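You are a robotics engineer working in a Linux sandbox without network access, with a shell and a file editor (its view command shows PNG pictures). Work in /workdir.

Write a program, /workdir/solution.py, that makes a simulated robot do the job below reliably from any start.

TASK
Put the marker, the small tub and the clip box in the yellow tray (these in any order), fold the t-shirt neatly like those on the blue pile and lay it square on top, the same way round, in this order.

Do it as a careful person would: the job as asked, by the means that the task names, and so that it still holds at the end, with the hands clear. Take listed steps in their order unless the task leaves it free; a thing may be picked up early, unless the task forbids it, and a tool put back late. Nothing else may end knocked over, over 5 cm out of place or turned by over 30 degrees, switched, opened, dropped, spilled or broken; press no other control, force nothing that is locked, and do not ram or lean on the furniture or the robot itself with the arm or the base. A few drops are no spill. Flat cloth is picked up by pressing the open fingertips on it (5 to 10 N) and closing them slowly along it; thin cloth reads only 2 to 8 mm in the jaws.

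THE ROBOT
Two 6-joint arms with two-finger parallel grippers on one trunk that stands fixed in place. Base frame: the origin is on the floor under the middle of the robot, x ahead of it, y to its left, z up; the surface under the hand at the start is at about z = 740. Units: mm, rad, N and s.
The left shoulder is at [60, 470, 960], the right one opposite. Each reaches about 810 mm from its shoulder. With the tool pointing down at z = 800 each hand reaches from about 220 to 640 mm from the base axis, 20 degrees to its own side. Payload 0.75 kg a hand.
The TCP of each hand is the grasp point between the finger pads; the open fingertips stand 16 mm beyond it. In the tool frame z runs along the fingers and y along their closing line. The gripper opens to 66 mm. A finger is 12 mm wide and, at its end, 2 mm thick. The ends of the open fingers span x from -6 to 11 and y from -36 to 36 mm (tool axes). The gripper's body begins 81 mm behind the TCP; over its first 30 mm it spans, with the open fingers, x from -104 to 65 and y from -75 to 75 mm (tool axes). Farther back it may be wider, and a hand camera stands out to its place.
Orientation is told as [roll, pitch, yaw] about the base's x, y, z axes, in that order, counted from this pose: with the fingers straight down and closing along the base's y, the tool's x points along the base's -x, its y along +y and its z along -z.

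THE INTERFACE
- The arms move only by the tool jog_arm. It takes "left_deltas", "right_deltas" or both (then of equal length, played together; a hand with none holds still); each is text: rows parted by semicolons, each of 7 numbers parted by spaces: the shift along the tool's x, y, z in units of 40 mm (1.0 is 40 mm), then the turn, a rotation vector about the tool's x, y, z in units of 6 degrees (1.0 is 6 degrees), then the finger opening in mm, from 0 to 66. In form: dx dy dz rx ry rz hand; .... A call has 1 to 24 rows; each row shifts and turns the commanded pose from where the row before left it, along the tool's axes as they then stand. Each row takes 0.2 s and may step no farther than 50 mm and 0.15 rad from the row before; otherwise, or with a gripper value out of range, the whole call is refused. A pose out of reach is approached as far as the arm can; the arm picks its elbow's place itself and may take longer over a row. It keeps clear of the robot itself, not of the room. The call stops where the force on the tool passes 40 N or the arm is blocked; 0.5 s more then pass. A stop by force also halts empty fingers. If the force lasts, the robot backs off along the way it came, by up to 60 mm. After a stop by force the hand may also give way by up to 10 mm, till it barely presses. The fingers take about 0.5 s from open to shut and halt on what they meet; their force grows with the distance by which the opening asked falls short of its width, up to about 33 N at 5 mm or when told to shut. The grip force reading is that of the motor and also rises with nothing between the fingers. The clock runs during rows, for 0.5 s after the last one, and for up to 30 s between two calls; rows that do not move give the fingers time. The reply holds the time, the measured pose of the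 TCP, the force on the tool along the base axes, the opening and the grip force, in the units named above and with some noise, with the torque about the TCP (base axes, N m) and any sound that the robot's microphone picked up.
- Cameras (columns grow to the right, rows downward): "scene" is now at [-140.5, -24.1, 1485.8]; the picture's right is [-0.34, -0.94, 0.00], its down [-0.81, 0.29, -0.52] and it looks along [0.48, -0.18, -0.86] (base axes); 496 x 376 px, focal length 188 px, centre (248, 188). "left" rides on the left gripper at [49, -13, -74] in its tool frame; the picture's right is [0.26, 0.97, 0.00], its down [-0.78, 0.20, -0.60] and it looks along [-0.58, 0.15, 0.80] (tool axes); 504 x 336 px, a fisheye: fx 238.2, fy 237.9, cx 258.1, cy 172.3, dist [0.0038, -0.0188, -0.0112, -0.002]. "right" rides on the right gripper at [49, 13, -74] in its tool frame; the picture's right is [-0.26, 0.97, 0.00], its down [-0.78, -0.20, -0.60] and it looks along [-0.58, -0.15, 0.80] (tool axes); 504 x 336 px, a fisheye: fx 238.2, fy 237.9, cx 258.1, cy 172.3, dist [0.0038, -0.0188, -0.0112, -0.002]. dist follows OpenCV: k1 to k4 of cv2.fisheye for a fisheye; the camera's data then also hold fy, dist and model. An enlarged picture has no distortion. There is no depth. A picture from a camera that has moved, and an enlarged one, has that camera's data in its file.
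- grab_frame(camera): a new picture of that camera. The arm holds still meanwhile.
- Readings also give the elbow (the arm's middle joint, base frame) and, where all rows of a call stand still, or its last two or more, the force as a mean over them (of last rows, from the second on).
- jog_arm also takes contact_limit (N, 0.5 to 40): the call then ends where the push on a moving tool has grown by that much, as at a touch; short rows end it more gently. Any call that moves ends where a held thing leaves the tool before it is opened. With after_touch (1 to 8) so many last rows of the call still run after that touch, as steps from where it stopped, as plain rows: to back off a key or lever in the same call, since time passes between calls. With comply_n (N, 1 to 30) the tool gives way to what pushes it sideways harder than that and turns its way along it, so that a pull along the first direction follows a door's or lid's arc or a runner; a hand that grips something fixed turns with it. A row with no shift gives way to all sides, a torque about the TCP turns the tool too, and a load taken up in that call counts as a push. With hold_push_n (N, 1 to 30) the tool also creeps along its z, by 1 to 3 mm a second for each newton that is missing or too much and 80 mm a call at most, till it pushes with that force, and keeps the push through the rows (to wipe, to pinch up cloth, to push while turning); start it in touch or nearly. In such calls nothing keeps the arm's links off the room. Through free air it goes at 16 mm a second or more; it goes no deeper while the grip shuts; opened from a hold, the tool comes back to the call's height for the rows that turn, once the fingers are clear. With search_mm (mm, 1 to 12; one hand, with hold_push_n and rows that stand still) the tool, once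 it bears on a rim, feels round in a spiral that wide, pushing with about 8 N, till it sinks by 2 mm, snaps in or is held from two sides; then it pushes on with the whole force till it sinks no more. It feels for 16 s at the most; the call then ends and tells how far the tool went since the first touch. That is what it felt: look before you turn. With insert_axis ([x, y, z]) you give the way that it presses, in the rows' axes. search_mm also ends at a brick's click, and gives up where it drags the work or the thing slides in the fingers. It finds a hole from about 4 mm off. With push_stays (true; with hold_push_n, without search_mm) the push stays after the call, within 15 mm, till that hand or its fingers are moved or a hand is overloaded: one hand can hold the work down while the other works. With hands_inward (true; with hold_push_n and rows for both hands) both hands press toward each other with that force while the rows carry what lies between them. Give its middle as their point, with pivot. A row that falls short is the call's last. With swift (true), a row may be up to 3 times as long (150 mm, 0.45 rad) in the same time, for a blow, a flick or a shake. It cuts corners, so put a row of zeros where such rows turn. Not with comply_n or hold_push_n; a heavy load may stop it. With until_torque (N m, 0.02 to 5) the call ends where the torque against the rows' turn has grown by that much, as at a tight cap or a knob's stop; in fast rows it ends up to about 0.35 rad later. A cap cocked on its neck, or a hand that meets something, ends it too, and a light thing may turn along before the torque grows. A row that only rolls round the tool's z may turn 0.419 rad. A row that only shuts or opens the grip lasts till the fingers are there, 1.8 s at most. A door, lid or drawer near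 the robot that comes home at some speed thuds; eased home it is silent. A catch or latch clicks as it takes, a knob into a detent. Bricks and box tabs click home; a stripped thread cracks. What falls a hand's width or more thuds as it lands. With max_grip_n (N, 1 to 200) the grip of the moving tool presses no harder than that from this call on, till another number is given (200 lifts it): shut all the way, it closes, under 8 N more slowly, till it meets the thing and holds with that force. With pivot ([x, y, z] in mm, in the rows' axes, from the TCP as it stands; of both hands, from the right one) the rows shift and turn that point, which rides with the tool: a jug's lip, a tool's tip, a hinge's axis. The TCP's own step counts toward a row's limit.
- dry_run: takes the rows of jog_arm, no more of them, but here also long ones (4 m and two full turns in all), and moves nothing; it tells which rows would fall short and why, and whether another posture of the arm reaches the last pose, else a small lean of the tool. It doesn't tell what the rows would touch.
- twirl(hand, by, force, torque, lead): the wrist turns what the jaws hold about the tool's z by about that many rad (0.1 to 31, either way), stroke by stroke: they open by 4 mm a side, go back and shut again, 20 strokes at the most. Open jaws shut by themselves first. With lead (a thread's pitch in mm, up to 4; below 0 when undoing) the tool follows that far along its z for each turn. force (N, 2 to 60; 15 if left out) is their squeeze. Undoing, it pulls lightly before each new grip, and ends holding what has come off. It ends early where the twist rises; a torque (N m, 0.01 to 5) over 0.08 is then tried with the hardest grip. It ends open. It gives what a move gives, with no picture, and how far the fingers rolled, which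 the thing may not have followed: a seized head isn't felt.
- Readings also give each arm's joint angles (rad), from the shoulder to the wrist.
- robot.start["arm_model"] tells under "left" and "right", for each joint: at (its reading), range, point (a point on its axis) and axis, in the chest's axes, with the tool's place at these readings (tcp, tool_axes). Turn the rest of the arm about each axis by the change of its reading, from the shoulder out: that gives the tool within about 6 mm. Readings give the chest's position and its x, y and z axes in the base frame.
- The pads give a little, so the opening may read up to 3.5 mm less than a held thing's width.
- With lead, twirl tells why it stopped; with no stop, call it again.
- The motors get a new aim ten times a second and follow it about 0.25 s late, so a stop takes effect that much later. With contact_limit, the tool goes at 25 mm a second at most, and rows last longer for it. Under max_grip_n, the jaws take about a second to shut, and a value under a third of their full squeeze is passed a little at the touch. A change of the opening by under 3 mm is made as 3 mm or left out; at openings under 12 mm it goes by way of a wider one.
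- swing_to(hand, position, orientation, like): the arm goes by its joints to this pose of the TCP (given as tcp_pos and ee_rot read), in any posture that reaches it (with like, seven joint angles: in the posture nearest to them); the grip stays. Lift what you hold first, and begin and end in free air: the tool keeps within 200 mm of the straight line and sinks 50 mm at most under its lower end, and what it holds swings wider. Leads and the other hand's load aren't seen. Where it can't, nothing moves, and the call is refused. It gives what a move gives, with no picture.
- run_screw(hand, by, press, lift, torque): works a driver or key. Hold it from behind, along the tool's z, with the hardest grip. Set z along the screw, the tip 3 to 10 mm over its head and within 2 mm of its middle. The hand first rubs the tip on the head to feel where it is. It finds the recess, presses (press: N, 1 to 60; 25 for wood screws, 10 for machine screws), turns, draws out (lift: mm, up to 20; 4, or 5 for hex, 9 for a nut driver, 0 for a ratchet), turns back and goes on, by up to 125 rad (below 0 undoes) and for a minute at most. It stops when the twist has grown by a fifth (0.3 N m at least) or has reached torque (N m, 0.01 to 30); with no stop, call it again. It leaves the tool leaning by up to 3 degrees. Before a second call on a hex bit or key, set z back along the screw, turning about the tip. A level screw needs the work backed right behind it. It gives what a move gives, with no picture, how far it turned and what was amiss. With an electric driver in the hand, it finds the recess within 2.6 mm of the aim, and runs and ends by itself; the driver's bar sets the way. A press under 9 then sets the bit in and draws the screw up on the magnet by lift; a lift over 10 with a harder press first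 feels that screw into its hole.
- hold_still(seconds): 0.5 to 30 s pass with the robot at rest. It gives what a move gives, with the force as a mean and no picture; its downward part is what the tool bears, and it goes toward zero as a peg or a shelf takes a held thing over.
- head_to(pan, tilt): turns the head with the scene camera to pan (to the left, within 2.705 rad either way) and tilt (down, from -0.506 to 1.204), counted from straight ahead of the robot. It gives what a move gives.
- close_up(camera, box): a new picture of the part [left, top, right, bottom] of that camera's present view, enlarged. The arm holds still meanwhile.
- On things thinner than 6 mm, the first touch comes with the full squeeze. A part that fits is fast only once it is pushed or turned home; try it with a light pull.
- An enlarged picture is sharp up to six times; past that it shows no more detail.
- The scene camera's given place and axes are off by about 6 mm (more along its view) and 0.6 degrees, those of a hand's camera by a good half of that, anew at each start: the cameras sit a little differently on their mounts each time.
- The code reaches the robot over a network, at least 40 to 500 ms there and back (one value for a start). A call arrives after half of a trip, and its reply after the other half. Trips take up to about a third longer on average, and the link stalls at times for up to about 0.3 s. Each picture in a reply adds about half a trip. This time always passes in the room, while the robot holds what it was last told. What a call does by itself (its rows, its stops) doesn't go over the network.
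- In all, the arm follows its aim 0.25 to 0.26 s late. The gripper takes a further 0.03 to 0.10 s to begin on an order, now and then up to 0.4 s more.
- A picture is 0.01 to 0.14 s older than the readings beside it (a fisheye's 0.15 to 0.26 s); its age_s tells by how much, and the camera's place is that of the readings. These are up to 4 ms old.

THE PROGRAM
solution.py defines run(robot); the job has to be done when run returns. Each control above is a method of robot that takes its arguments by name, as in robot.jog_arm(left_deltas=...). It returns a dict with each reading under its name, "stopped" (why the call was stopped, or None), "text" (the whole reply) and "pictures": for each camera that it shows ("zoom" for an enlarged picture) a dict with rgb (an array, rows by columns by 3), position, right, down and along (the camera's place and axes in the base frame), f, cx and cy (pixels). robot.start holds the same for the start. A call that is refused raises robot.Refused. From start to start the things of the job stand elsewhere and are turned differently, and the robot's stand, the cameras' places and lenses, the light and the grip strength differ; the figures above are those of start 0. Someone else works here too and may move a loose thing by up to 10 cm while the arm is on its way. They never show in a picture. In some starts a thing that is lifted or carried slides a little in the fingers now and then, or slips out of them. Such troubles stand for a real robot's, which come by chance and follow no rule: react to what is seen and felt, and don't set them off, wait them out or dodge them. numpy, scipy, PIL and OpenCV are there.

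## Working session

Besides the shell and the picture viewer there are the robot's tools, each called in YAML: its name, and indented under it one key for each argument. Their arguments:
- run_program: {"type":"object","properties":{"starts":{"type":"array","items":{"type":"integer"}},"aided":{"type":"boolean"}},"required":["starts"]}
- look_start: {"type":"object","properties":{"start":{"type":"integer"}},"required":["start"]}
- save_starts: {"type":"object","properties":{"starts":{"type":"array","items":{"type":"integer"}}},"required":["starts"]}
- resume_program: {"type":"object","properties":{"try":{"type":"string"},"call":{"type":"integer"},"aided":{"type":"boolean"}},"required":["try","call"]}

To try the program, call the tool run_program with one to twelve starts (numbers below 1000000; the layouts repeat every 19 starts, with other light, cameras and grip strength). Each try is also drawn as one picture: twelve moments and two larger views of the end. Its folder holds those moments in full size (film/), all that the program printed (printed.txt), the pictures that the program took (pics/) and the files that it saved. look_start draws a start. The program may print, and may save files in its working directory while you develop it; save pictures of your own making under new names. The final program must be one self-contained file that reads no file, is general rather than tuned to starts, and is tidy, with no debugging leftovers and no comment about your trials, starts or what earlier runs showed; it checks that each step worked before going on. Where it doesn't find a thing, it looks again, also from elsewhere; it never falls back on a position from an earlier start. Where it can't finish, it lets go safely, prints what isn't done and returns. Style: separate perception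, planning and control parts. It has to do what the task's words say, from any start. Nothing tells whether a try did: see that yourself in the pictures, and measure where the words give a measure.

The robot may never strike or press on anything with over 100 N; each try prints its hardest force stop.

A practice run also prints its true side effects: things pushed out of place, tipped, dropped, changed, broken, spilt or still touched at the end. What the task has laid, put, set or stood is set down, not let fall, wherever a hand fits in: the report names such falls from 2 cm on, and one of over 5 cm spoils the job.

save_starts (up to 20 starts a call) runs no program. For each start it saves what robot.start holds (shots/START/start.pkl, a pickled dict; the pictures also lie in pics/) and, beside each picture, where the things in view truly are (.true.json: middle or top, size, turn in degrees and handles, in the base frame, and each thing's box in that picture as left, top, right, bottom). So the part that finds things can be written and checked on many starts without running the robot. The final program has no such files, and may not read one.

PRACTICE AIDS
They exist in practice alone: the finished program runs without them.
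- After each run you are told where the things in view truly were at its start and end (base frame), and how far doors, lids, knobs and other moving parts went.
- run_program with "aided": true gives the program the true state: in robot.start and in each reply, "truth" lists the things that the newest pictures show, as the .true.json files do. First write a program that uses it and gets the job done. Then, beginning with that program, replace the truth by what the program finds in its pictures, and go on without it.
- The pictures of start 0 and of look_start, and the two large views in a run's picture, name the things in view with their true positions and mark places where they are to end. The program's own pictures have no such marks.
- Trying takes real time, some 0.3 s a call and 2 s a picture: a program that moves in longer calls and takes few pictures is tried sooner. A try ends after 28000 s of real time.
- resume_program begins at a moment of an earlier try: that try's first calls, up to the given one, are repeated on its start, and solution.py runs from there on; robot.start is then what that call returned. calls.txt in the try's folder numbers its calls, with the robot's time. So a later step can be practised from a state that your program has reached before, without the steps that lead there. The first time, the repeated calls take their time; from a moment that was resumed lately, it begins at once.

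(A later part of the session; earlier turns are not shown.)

View /workdir/tmp/a.png

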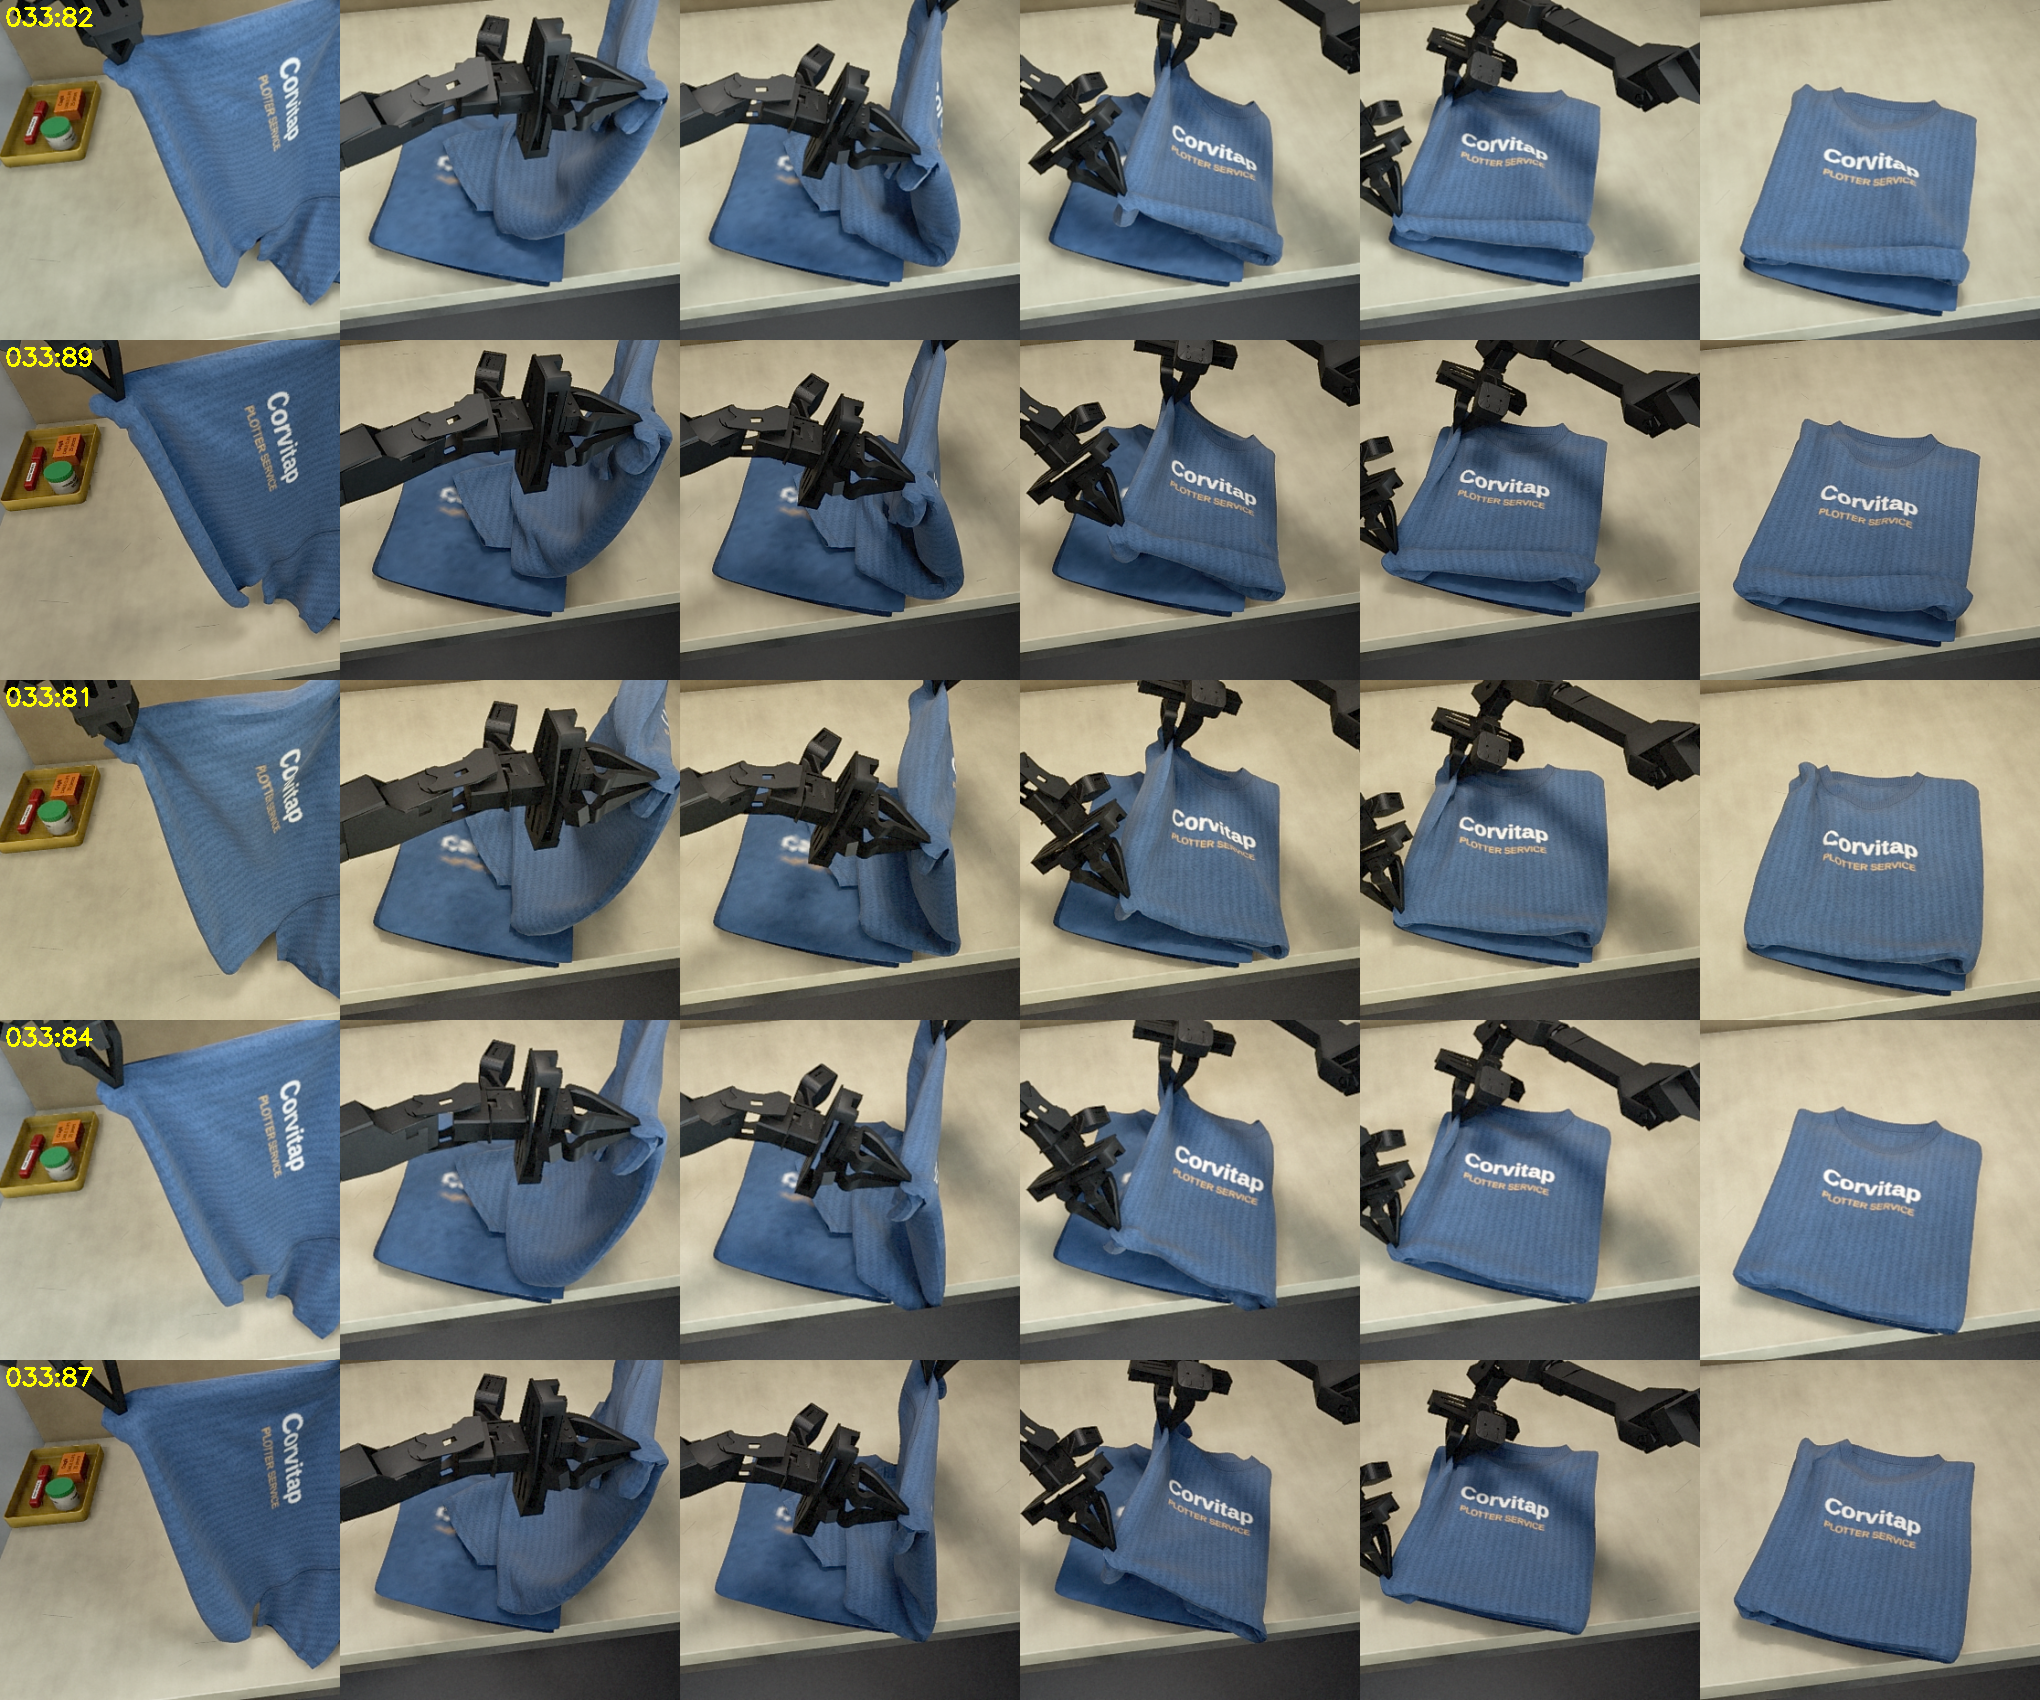

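View /workdir/tmp/b.png

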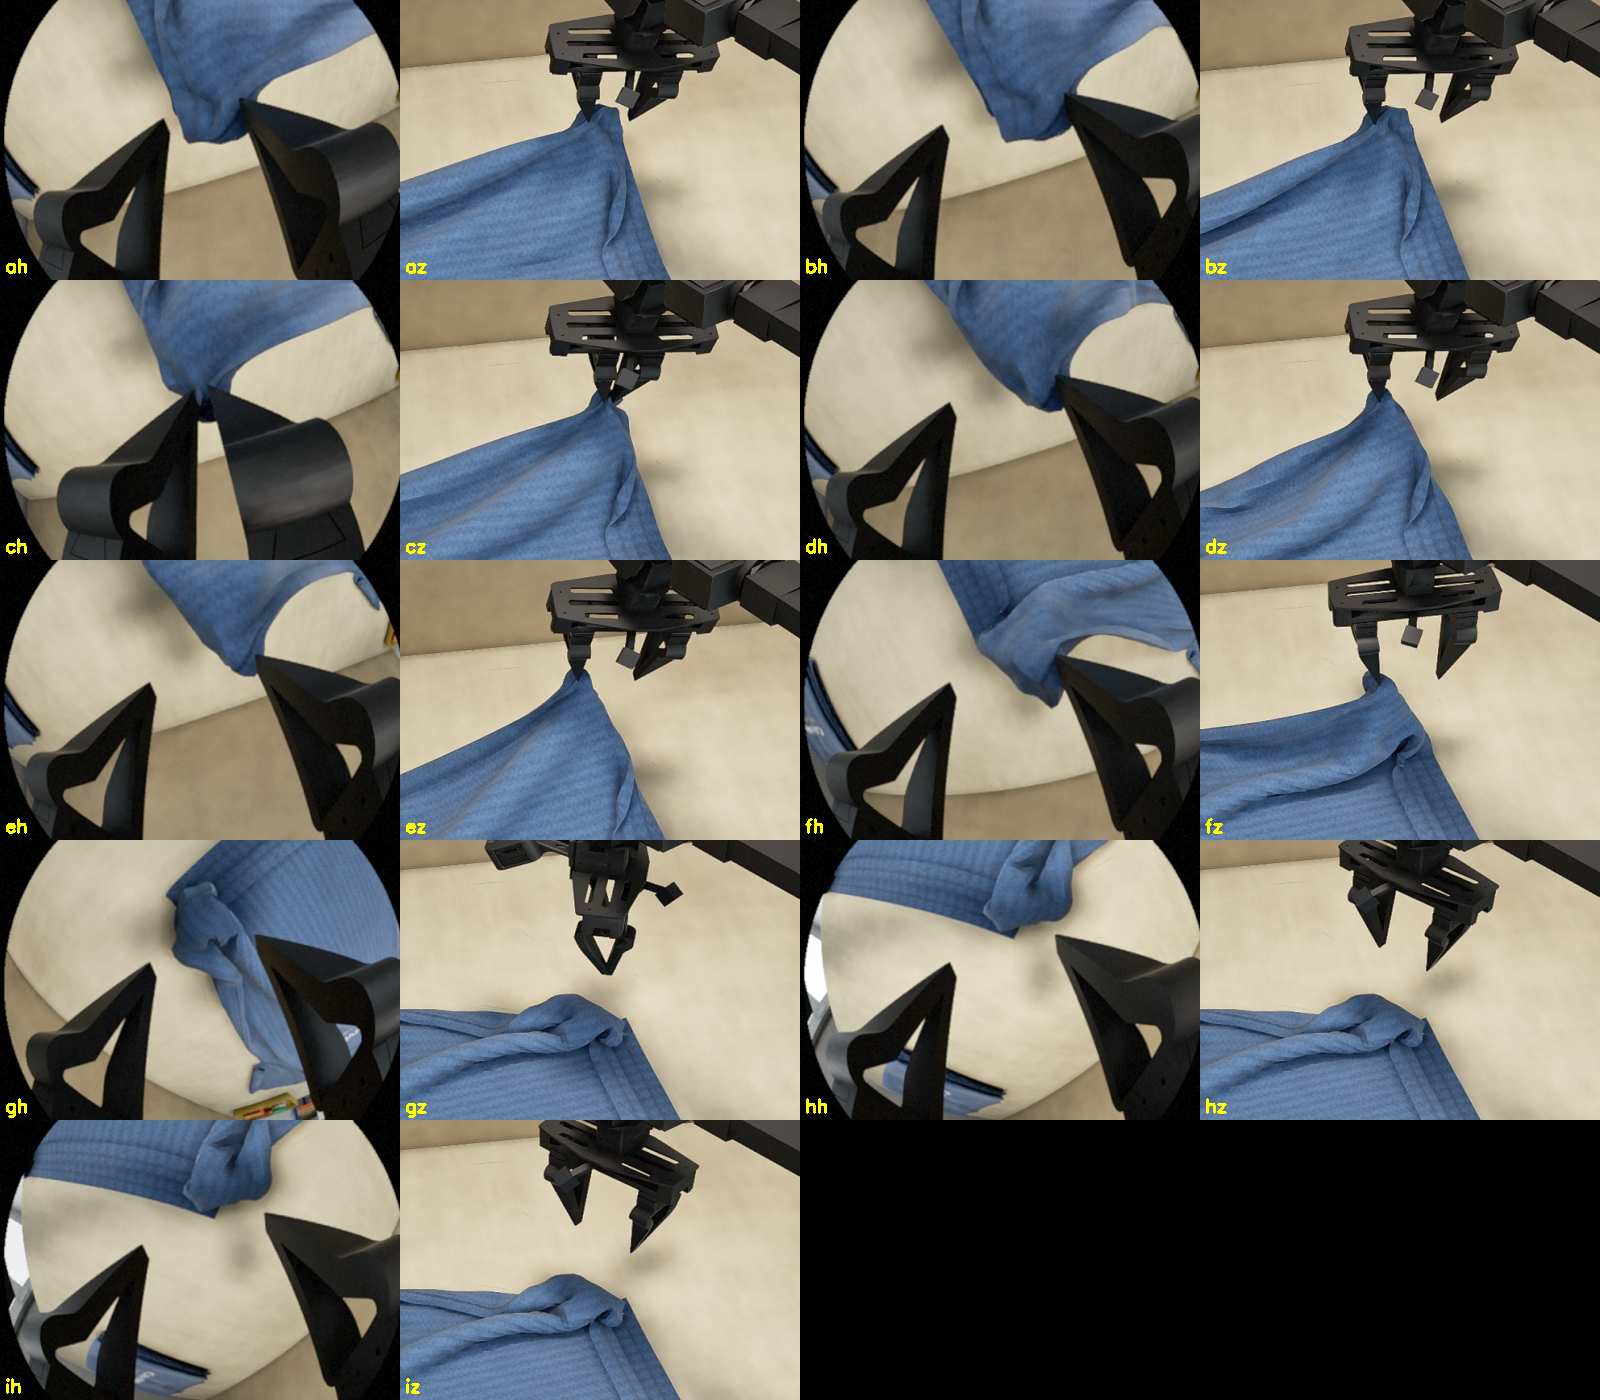

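```bash
cd /workdir && ls p && wc -l p/*.py && mkdir -p old/p033 && cp p/*.py old/p033/ && cp solution.py old/sol033.py && cat mk.sh
```

```text
a_base.py
b1_things.py
b2_cloth.py
b_see.py
c1_things.py
c2_shirt.py
c_plan.py
d_ctl.py
e_steps.py
x_dbg.py
x_lay.py
x_probe.py
x_res.py
x_try.py
x_v.py
x_var.py
  139 p/a_base.py
   67 p/b1_things.py
   87 p/b2_cloth.py
  216 p/b_see.py
   73 p/c1_things.py
  158 p/c2_shirt.py
  113 p/c_plan.py
  277 p/d_ctl.py
  410 p/e_steps.py
   94 p/x_dbg.py
   38 p/x_lay.py
   33 p/x_probe.py
    1 p/x_res.py
   19 p/x_try.py
   18 p/x_v.py
   21 p/x_var.py
 1764 total
#!/bin/bash
cd /workdir/p; cat "$@" > ../solution.py; python3 -c "import ast;ast.parse(open('../solution.py').read())"
```

```bash
cd /workdir && cat p/a_base.py p/b_see.py
```

```text
"""Puts three small things in a tray, folds a t-shirt and lays it on the pile.

Units are mm and degrees, in the base frame.  A hand's place is that of its fingertips.
"""
from contextlib import suppress
from dataclasses import dataclass, replace

import cv2
import numpy as np
from scipy import ndimage
from scipy.optimize import least_squares
from scipy.spatial.transform import Rotation
from scipy.stats import theilslopes

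LEFT, RIGHT = HANDS = ('left', 'right')
SIDE = {LEFT: 1, RIGHT: -1}
TABLE = 740.0
TABLE_FRONT, TABLE_BACK, TABLE_LEFT, TABLE_RIGHT = 240.0, 930.0, 545.0, -1000.0

UPPER_ARM, FOREARM, WRIST_TO_TCP, TCP_TO_TIP = 305.9, 300.0, 200.0, 16.0
UPPER_ARM_BEND = 0.1974
SHOULDER = {hand: np.array([60.0, 470.0 * SIDE[hand], 960.0]) for hand in HANDS}
TOOL_DOWN = np.diag([-1.0, 1.0, -1.0])
OPEN = 66.0


class Failure(Exception):
    """A step did not work."""


class Mishap(Failure):
    """The shirt did not behave; beginning anew with it may help."""


# ---------------------------------------------------------------- geometry

def vec(*values):
    return np.array(values, float)


def at(xy, height=0.0):
    """The point that lies height above the table at xy."""
    return vec(xy[0], xy[1], TABLE + height)


def norm(v):
    return np.linalg.norm(v, axis=-1)


def unit(v):
    return v / (norm(v) + 1e-9)


def limited(v, most):
    return v * min(1.0, most / (norm(v) + 1e-9))


def heading(v):
    return np.degrees(np.arctan2(v[1], v[0]))


def toward(angle):
    return vec(np.cos(np.radians(angle)), np.sin(np.radians(angle)))


def wrap(angle, period=360.0):
    return (angle + period / 2) % period - period / 2


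def spin(rotvec):
    """The matrix of a rotation vector given in degrees."""
    return Rotation.from_rotvec(np.radians(rotvec)).as_matrix()


def spin_of(matrix):
    return np.degrees(Rotation.from_matrix(matrix).as_rotvec())


def main_axis(points):
    """The middle of the points, the heading along which they spread most, and their length that way."""
    middle = points.mean(0)
    way = np.linalg.eigh(np.cov(points.T))[1][:, 1]
    return middle, heading(way), np.ptp(points @ way)


class Frame:
    """Places on a flat thing: v runs against its heading (down a shirt, from the collar), u across it to the left."""

    def __init__(self, origin, angle):
        self.origin, self.angle = np.asarray(origin, float), angle
        self.axes = np.array([toward(angle + 90), -toward(angle)])

    def place(self, uv):
        return self.origin + np.asarray(uv, float) @ self.axes

    def local(self, xy):
        return (np.asarray(xy, float)[..., :2] - self.origin) @ self.axes.T

    def moved(self, uv, turn=0.0):
        return Frame(self.place(uv), self.angle + turn)

    def near(self, other, distance, turn, period=360.0):
        return norm(self.origin - other.origin) < distance and abs(wrap(self.angle - other.angle, period)) < turn


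def azimuth(hand, point):
    return heading(np.asarray(point)[:2] - SHOULDER[hand][:2])


def arm_angles(hand, wrist):
    """Distance of the wrist from the shoulder, the shoulder's angle and the forearm's direction."""
    offset = wrist - SHOULDER[hand]
    radius, distance = norm(offset[..., :2]), norm(offset)
    span = np.clip(distance, 20.0, UPPER_ARM + FOREARM - 0.1)
    slope = np.arctan2(radius, offset[..., 2])
    at_shoulder = np.arccos((UPPER_ARM ** 2 + span ** 2 - FOREARM ** 2) / (2 * UPPER_ARM * span))
    at_wrist = np.arccos((FOREARM ** 2 + span ** 2 - UPPER_ARM ** 2) / (2 * FOREARM * span))
    level = np.sin(slope + at_wrist) / np.maximum(radius, 1.0)
    forearm = np.stack([offset[..., 0] * level, offset[..., 1] * level, np.cos(slope + at_wrist)], -1)
    return distance, slope - at_shoulder - UPPER_ARM_BEND, forearm


def joint_axes(hand, tcp, axes):
    """Direction and a point of each of the six joint axes, from the shoulder out."""
    wrist = tcp - WRIST_TO_TCP * axes[:, 2]
    forearm = arm_angles(hand, wrist)[2]
    across = vec(*toward(azimuth(hand, wrist) + 90), 0)
    return [(vec(0, 0, 1), SHOULDER[hand]), (across, SHOULDER[hand]), (across, wrist - FOREARM * forearm),
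            (forearm, wrist), (unit(np.cross(forearm, axes[:, 2])), wrist), (axes[:, 2], wrist)]


def arm_error(joints, error):
    """The motion (matrix, shift) from the read to the true tool, for six joint offsets and a shift."""
    matrix, shift = np.eye(3), error[6:9].copy()
    for turn, (_, point) in zip(spin([axis * offset for (axis, _), offset in zip(joints, error)]), joints):
        shift += matrix @ (point - turn @ point)
        matrix = matrix @ turn
    return matrix, shift


# ---------------------------------------------------------------- perception: cameras

class Camera:
    """A picture with the place and lens of the camera that took it."""

    def __init__(self, picture):
        self.rgb = np.ascontiguousarray(picture['rgb'])
        self.position = np.array(picture['position'], float)
        self.axes = np.array([picture[key] for key in ('right', 'down', 'along')], float).T
        self.focal = vec(picture['f'], picture.get('fy', picture['f']))
        self.centre = vec(picture['cx'], picture['cy'])
        self.fisheye = picture['dist'] if picture.get('model') == 'fisheye' else None

    def placed(self, position, axes):
        other = object.__new__(Camera)
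        other.__dict__.update(self.__dict__, position=position, axes=axes)
        return other

    def remounted(self, error):
        """The camera turned and shifted along its own axes."""
        return self.placed(self.position + self.axes @ error[3:6], self.axes @ spin(error[:3]))

    def carried(self, matrix, shift):
        return self.placed(matrix @ self.position + shift, matrix @ self.axes)

    def local(self, points):
        return (points - self.position) @ self.axes

    def project(self, points):
        local = self.local(points)
        flat, depth = local[..., :2], local[..., 2]
        if self.fisheye is None:
            scale, seen = 1 / np.maximum(depth, 1.0), depth > 1
        else:
            radius = norm(flat) + 1e-9
            angle = np.arctan2(radius, depth)
            scale, seen = angle * np.polyval([*self.fisheye[::-1], 1], angle ** 2) / radius, angle < 1.0
        return np.where(seen[..., None], self.centre + self.focal * flat * scale[..., None], -99.0)

    def read(self, image, points):
        """What the image, which is of the picture's size, holds where the points are seen."""
        return ndimage.map_coordinates(image, np.moveaxis(self.project(points) - 0.5, -1, 0)[::-1], float, order=1)

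    def hit(self, rays, z=TABLE):
        """Where rays, given in the camera's axes, meet the level z."""
        rays = rays @ self.axes.T
        return (self.position + rays * ((z - self.position[2]) / rays[..., 2:]))[..., :2]


class Map:
    """A grid over a part of the table, for views from above: rows run along -x, columns along -y."""

    def __init__(self, x_range, y_range, step):
        self.corner, self.step = vec(x_range[1], y_range[1]), step
        self.xy = np.stack(np.meshgrid(np.arange(x_range[1], x_range[0], -step),
                                       np.arange(y_range[1], y_range[0], -step), indexing='ij'), -1)

    def sample(self, camera, image, z=TABLE):
        """The image laid onto the level z, and where it covers the grid."""
        pixel = camera.project(np.dstack([self.xy, np.full(self.xy.shape[:2], z)])).astype(np.float32) - 0.5
        covered = np.all((pixel > 1) & (pixel < vec(*image.shape[1::-1]) - 2), -1)
        return cv2.remap(image, pixel, None, cv2.INTER_LINEAR), covered

    def view(self, cameras, z=TABLE):
        out = np.zeros(self.xy.shape[:2] + (3,), np.uint8)
        for camera in cameras:
            image, covered = self.sample(camera, camera.rgb, z)
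            out[covered] = image[covered]
        return out

    def place(self, cells):
        """xy of cells given as OpenCV points (column, row)."""
        return self.corner - self.step * np.asarray(cells, float)[..., ::-1]

    def cell(self, xy):
        return ((self.corner - np.asarray(xy)[..., :2]) / self.step)[..., ::-1]

    def read(self, image, xy):
        return ndimage.map_coordinates(image, np.moveaxis(self.cell(xy), -1, 0)[::-1], float, order=1, mode='nearest')


def channels(rgb):
    return np.moveaxis(rgb.astype(np.float32), -1, 0)


def is_table(rgb):
    r, g, b = channels(cv2.GaussianBlur(rgb, (0, 0), 1))
    return (g > 70) & (b < 1.02 * g) & (b > 0.5 * g) & (r < 1.3 * g) & (r > 0.75 * g)


def is_blue(rgb):
    r, g, b = channels(rgb)
    return ((b - r) > 0.12 * (b + r + 20)) & (b > 1.08 * g)


def is_dark(rgb):
    return (rgb.max(-1) < 60) & (np.ptp(rgb, axis=-1) < 18)


def blobs(mask, least=1):
    """The connected parts of a mask that have at least so many cells, the largest first."""
    _, labels, stats, _ = cv2.connectedComponentsWithStats(mask.astype(np.uint8))
    areas = stats[1:, cv2.CC_STAT_AREA]
    return [labels == k + 1 for k in np.argsort(-areas) if areas[k] >= least]


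def outline(grid, blob):
    contours = cv2.findContours(blob.astype(np.uint8), cv2.RETR_EXTERNAL, cv2.CHAIN_APPROX_NONE)[0]
    return grid.place(max(contours, key=len)[:, 0])


# ---------------------------------------------------------------- perception: calibration

class Calibration:
    """Finds the offsets of the joints and the camera mounts from the grain of the table top,
    which the hands' cameras and the scene camera see alike."""

    PATCH = 22
    SCENE_SPREAD = [0.4] * 3 + [4.5] * 3
    ARM_SPREAD = [1, 1, 1, 3, 3, 3] + [10, 10, 3] + [0.25] * 3 + [2.5] * 3

    def __init__(self):
        self.scene = np.zeros(6)
        self.arm = {hand: np.zeros(9) for hand in HANDS}
        self.mount = {hand: np.zeros(6) for hand in HANDS}
        self.grid = Map((TABLE_FRONT + 10, 900), (-985, 510), 1.5)

    def tool_error(self, hand, tcp, axes):
        return arm_error(joint_axes(hand, tcp, axes), self.arm[hand])

    def grain(self, camera):
        brightness = np.log(camera.rgb[..., :2].mean(-1, dtype=np.float32) + 10)
        bare = cv2.erode(is_table(camera.rgb).astype(np.float32), np.ones((7, 7)))
        both, covered = self.grid.sample(camera, np.dstack([brightness, bare]))
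        weight = (covered & (both[..., 1] > 0.9)).astype(np.float32)
        if camera.fisheye is not None:
            weight *= norm(self.grid.xy - camera.position[:2]) < 2 * (camera.position[2] - TABLE)
        fine, coarse = (cv2.GaussianBlur(both[..., 0] * weight, (0, 0), sigma)
                        / (cv2.GaussianBlur(weight, (0, 0), sigma) + 1e-4) for sigma in (1.3, 6))
        return np.clip(fine - coarse, -0.03, 0.03) * weight, weight

    def match(self, camera, reference, search):
        """Rays of the camera to patches of the table, and the patches' places in the reference."""
        grain, weight = self.grain(camera)
        half, margin = self.PATCH, self.PATCH + search
        usable = cv2.blur(weight * reference[1], (2 * half, 2 * half)) > 0.8
        rays, places = [], []
        for row in range(margin, grain.shape[0] - margin, half):
            for col in range(margin, grain.shape[1] - margin, half):
                if not usable[row, col]:
                    continue
                score = cv2.matchTemplate(reference[0][row - margin:row + margin, col - margin:col + margin],
                                          grain[row - half:row + half, col - half:col + half], cv2.TM_CCOEFF_NORMED)
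                _, best, _, (u, v) = cv2.minMaxLoc(score)
                if best > 0.35 and 0 < u < 2 * search and 0 < v < 2 * search:
                    fine = [(a - c) / (2 * (a - 2 * b + c) - 1e-9) for a, b, c in (score[v, u - 1:u + 2], score[v - 1:v + 2, u])]
                    rays.append(camera.local(at(self.grid.xy[row, col])))
                    places.append(self.grid.place(vec(col + u, row + v) - search + fine))
        return np.array(rays), np.array(places)

    def refine(self, camera, reference, error):
        """Matches from coarse to fine; gives the camera's error and the rays and places that agree with it."""
        for search, tolerances in ((24, (10, 3, 1.5)), (8, (1.5,)), (4, (1.5,))):
            rays, places = self.match(camera.remounted(error), reference, search)
            if len(rays) < 10:
                return error, [], []
            for tolerance in tolerances:
                error = least_squares(lambda e: np.r_[(camera.remounted(e).hit(rays) - places).ravel(), e[:3] / 5, e[3:] / 15],
                                      error, loss='cauchy', f_scale=tolerance).x
        agree = norm(camera.remounted(error).hit(rays) - places) < 2.5
        agree &= agree.mean() >= 0.7
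        return error, rays[agree], places[agree]

    def register(self, camera, reference, likely):
        """The best match from the likely error of the camera or, if that is poor, from others round it."""
        best = likely, [], []
        for guess in [likely] + [vec(*(6 * toward(angle)), 0, 0, 0, 0) for angle in range(0, 360, 60)]:
            best = max(best, self.refine(camera, reference, guess), key=lambda found: len(found[1]))
            if len(best[1]) >= 45:
                break
        return best

    def solve(self, scene_views, shots):
        """shots: (hand, read TCP, read tool axes, camera).  Tells whether there was enough to go by."""
        reference = np.zeros((2,) + self.grid.xy.shape[:2], np.float32)
        for view in scene_views:
            seen = np.array(self.grain(view))
            reference = np.where(seen[1] > 0, seen, reference)
        scene, pairs, likely = scene_views[0], [], {hand: np.zeros(6) for hand in HANDS}
        for hand, tcp, axes, camera in shots:
            error, rays, places = self.register(camera, reference, likely[hand])
            if len(rays) >= 30:
                likely[hand] = error
                pairs.append((hand, joint_axes(hand, tcp, axes), camera, rays, scene.local(np.c_[places, np.full(len(places), TABLE)])))
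        if any(sum(pair[0] == hand for pair in pairs) < 3 for hand in HANDS):
            return False
        spread = vec(*self.SCENE_SPREAD, *self.ARM_SPREAD, *self.ARM_SPREAD)
        usual = {hand: vec(450, 300 * SIDE[hand], 800) for hand in HANDS}

        def misfit(values):
            self.scene = values[:6]
            self.arm = {LEFT: values[6:15], RIGHT: values[21:30]}
            self.mount = {LEFT: values[15:21], RIGHT: values[30:36]}
            true_scene, out = scene.remounted(self.scene), [values / spread]
            for hand, joints, camera, rays, scene_rays in pairs:
                true = camera.remounted(self.mount[hand]).carried(*arm_error(joints, self.arm[hand]))
                out.append((true.hit(rays) - true_scene.hit(scene_rays)).ravel() / 2.5)
            for hand, tcp in usual.items():
                matrix, shift = self.tool_error(hand, tcp, TOOL_DOWN)
                out.append((matrix @ tcp + shift - tcp) * vec(0.3, 0.3, 1.5))
            return np.concatenate(out)

        misfit(least_squares(misfit, np.zeros(len(spread)), loss='soft_l1', x_scale=spread, ftol=1e-4).x)
        return True
```

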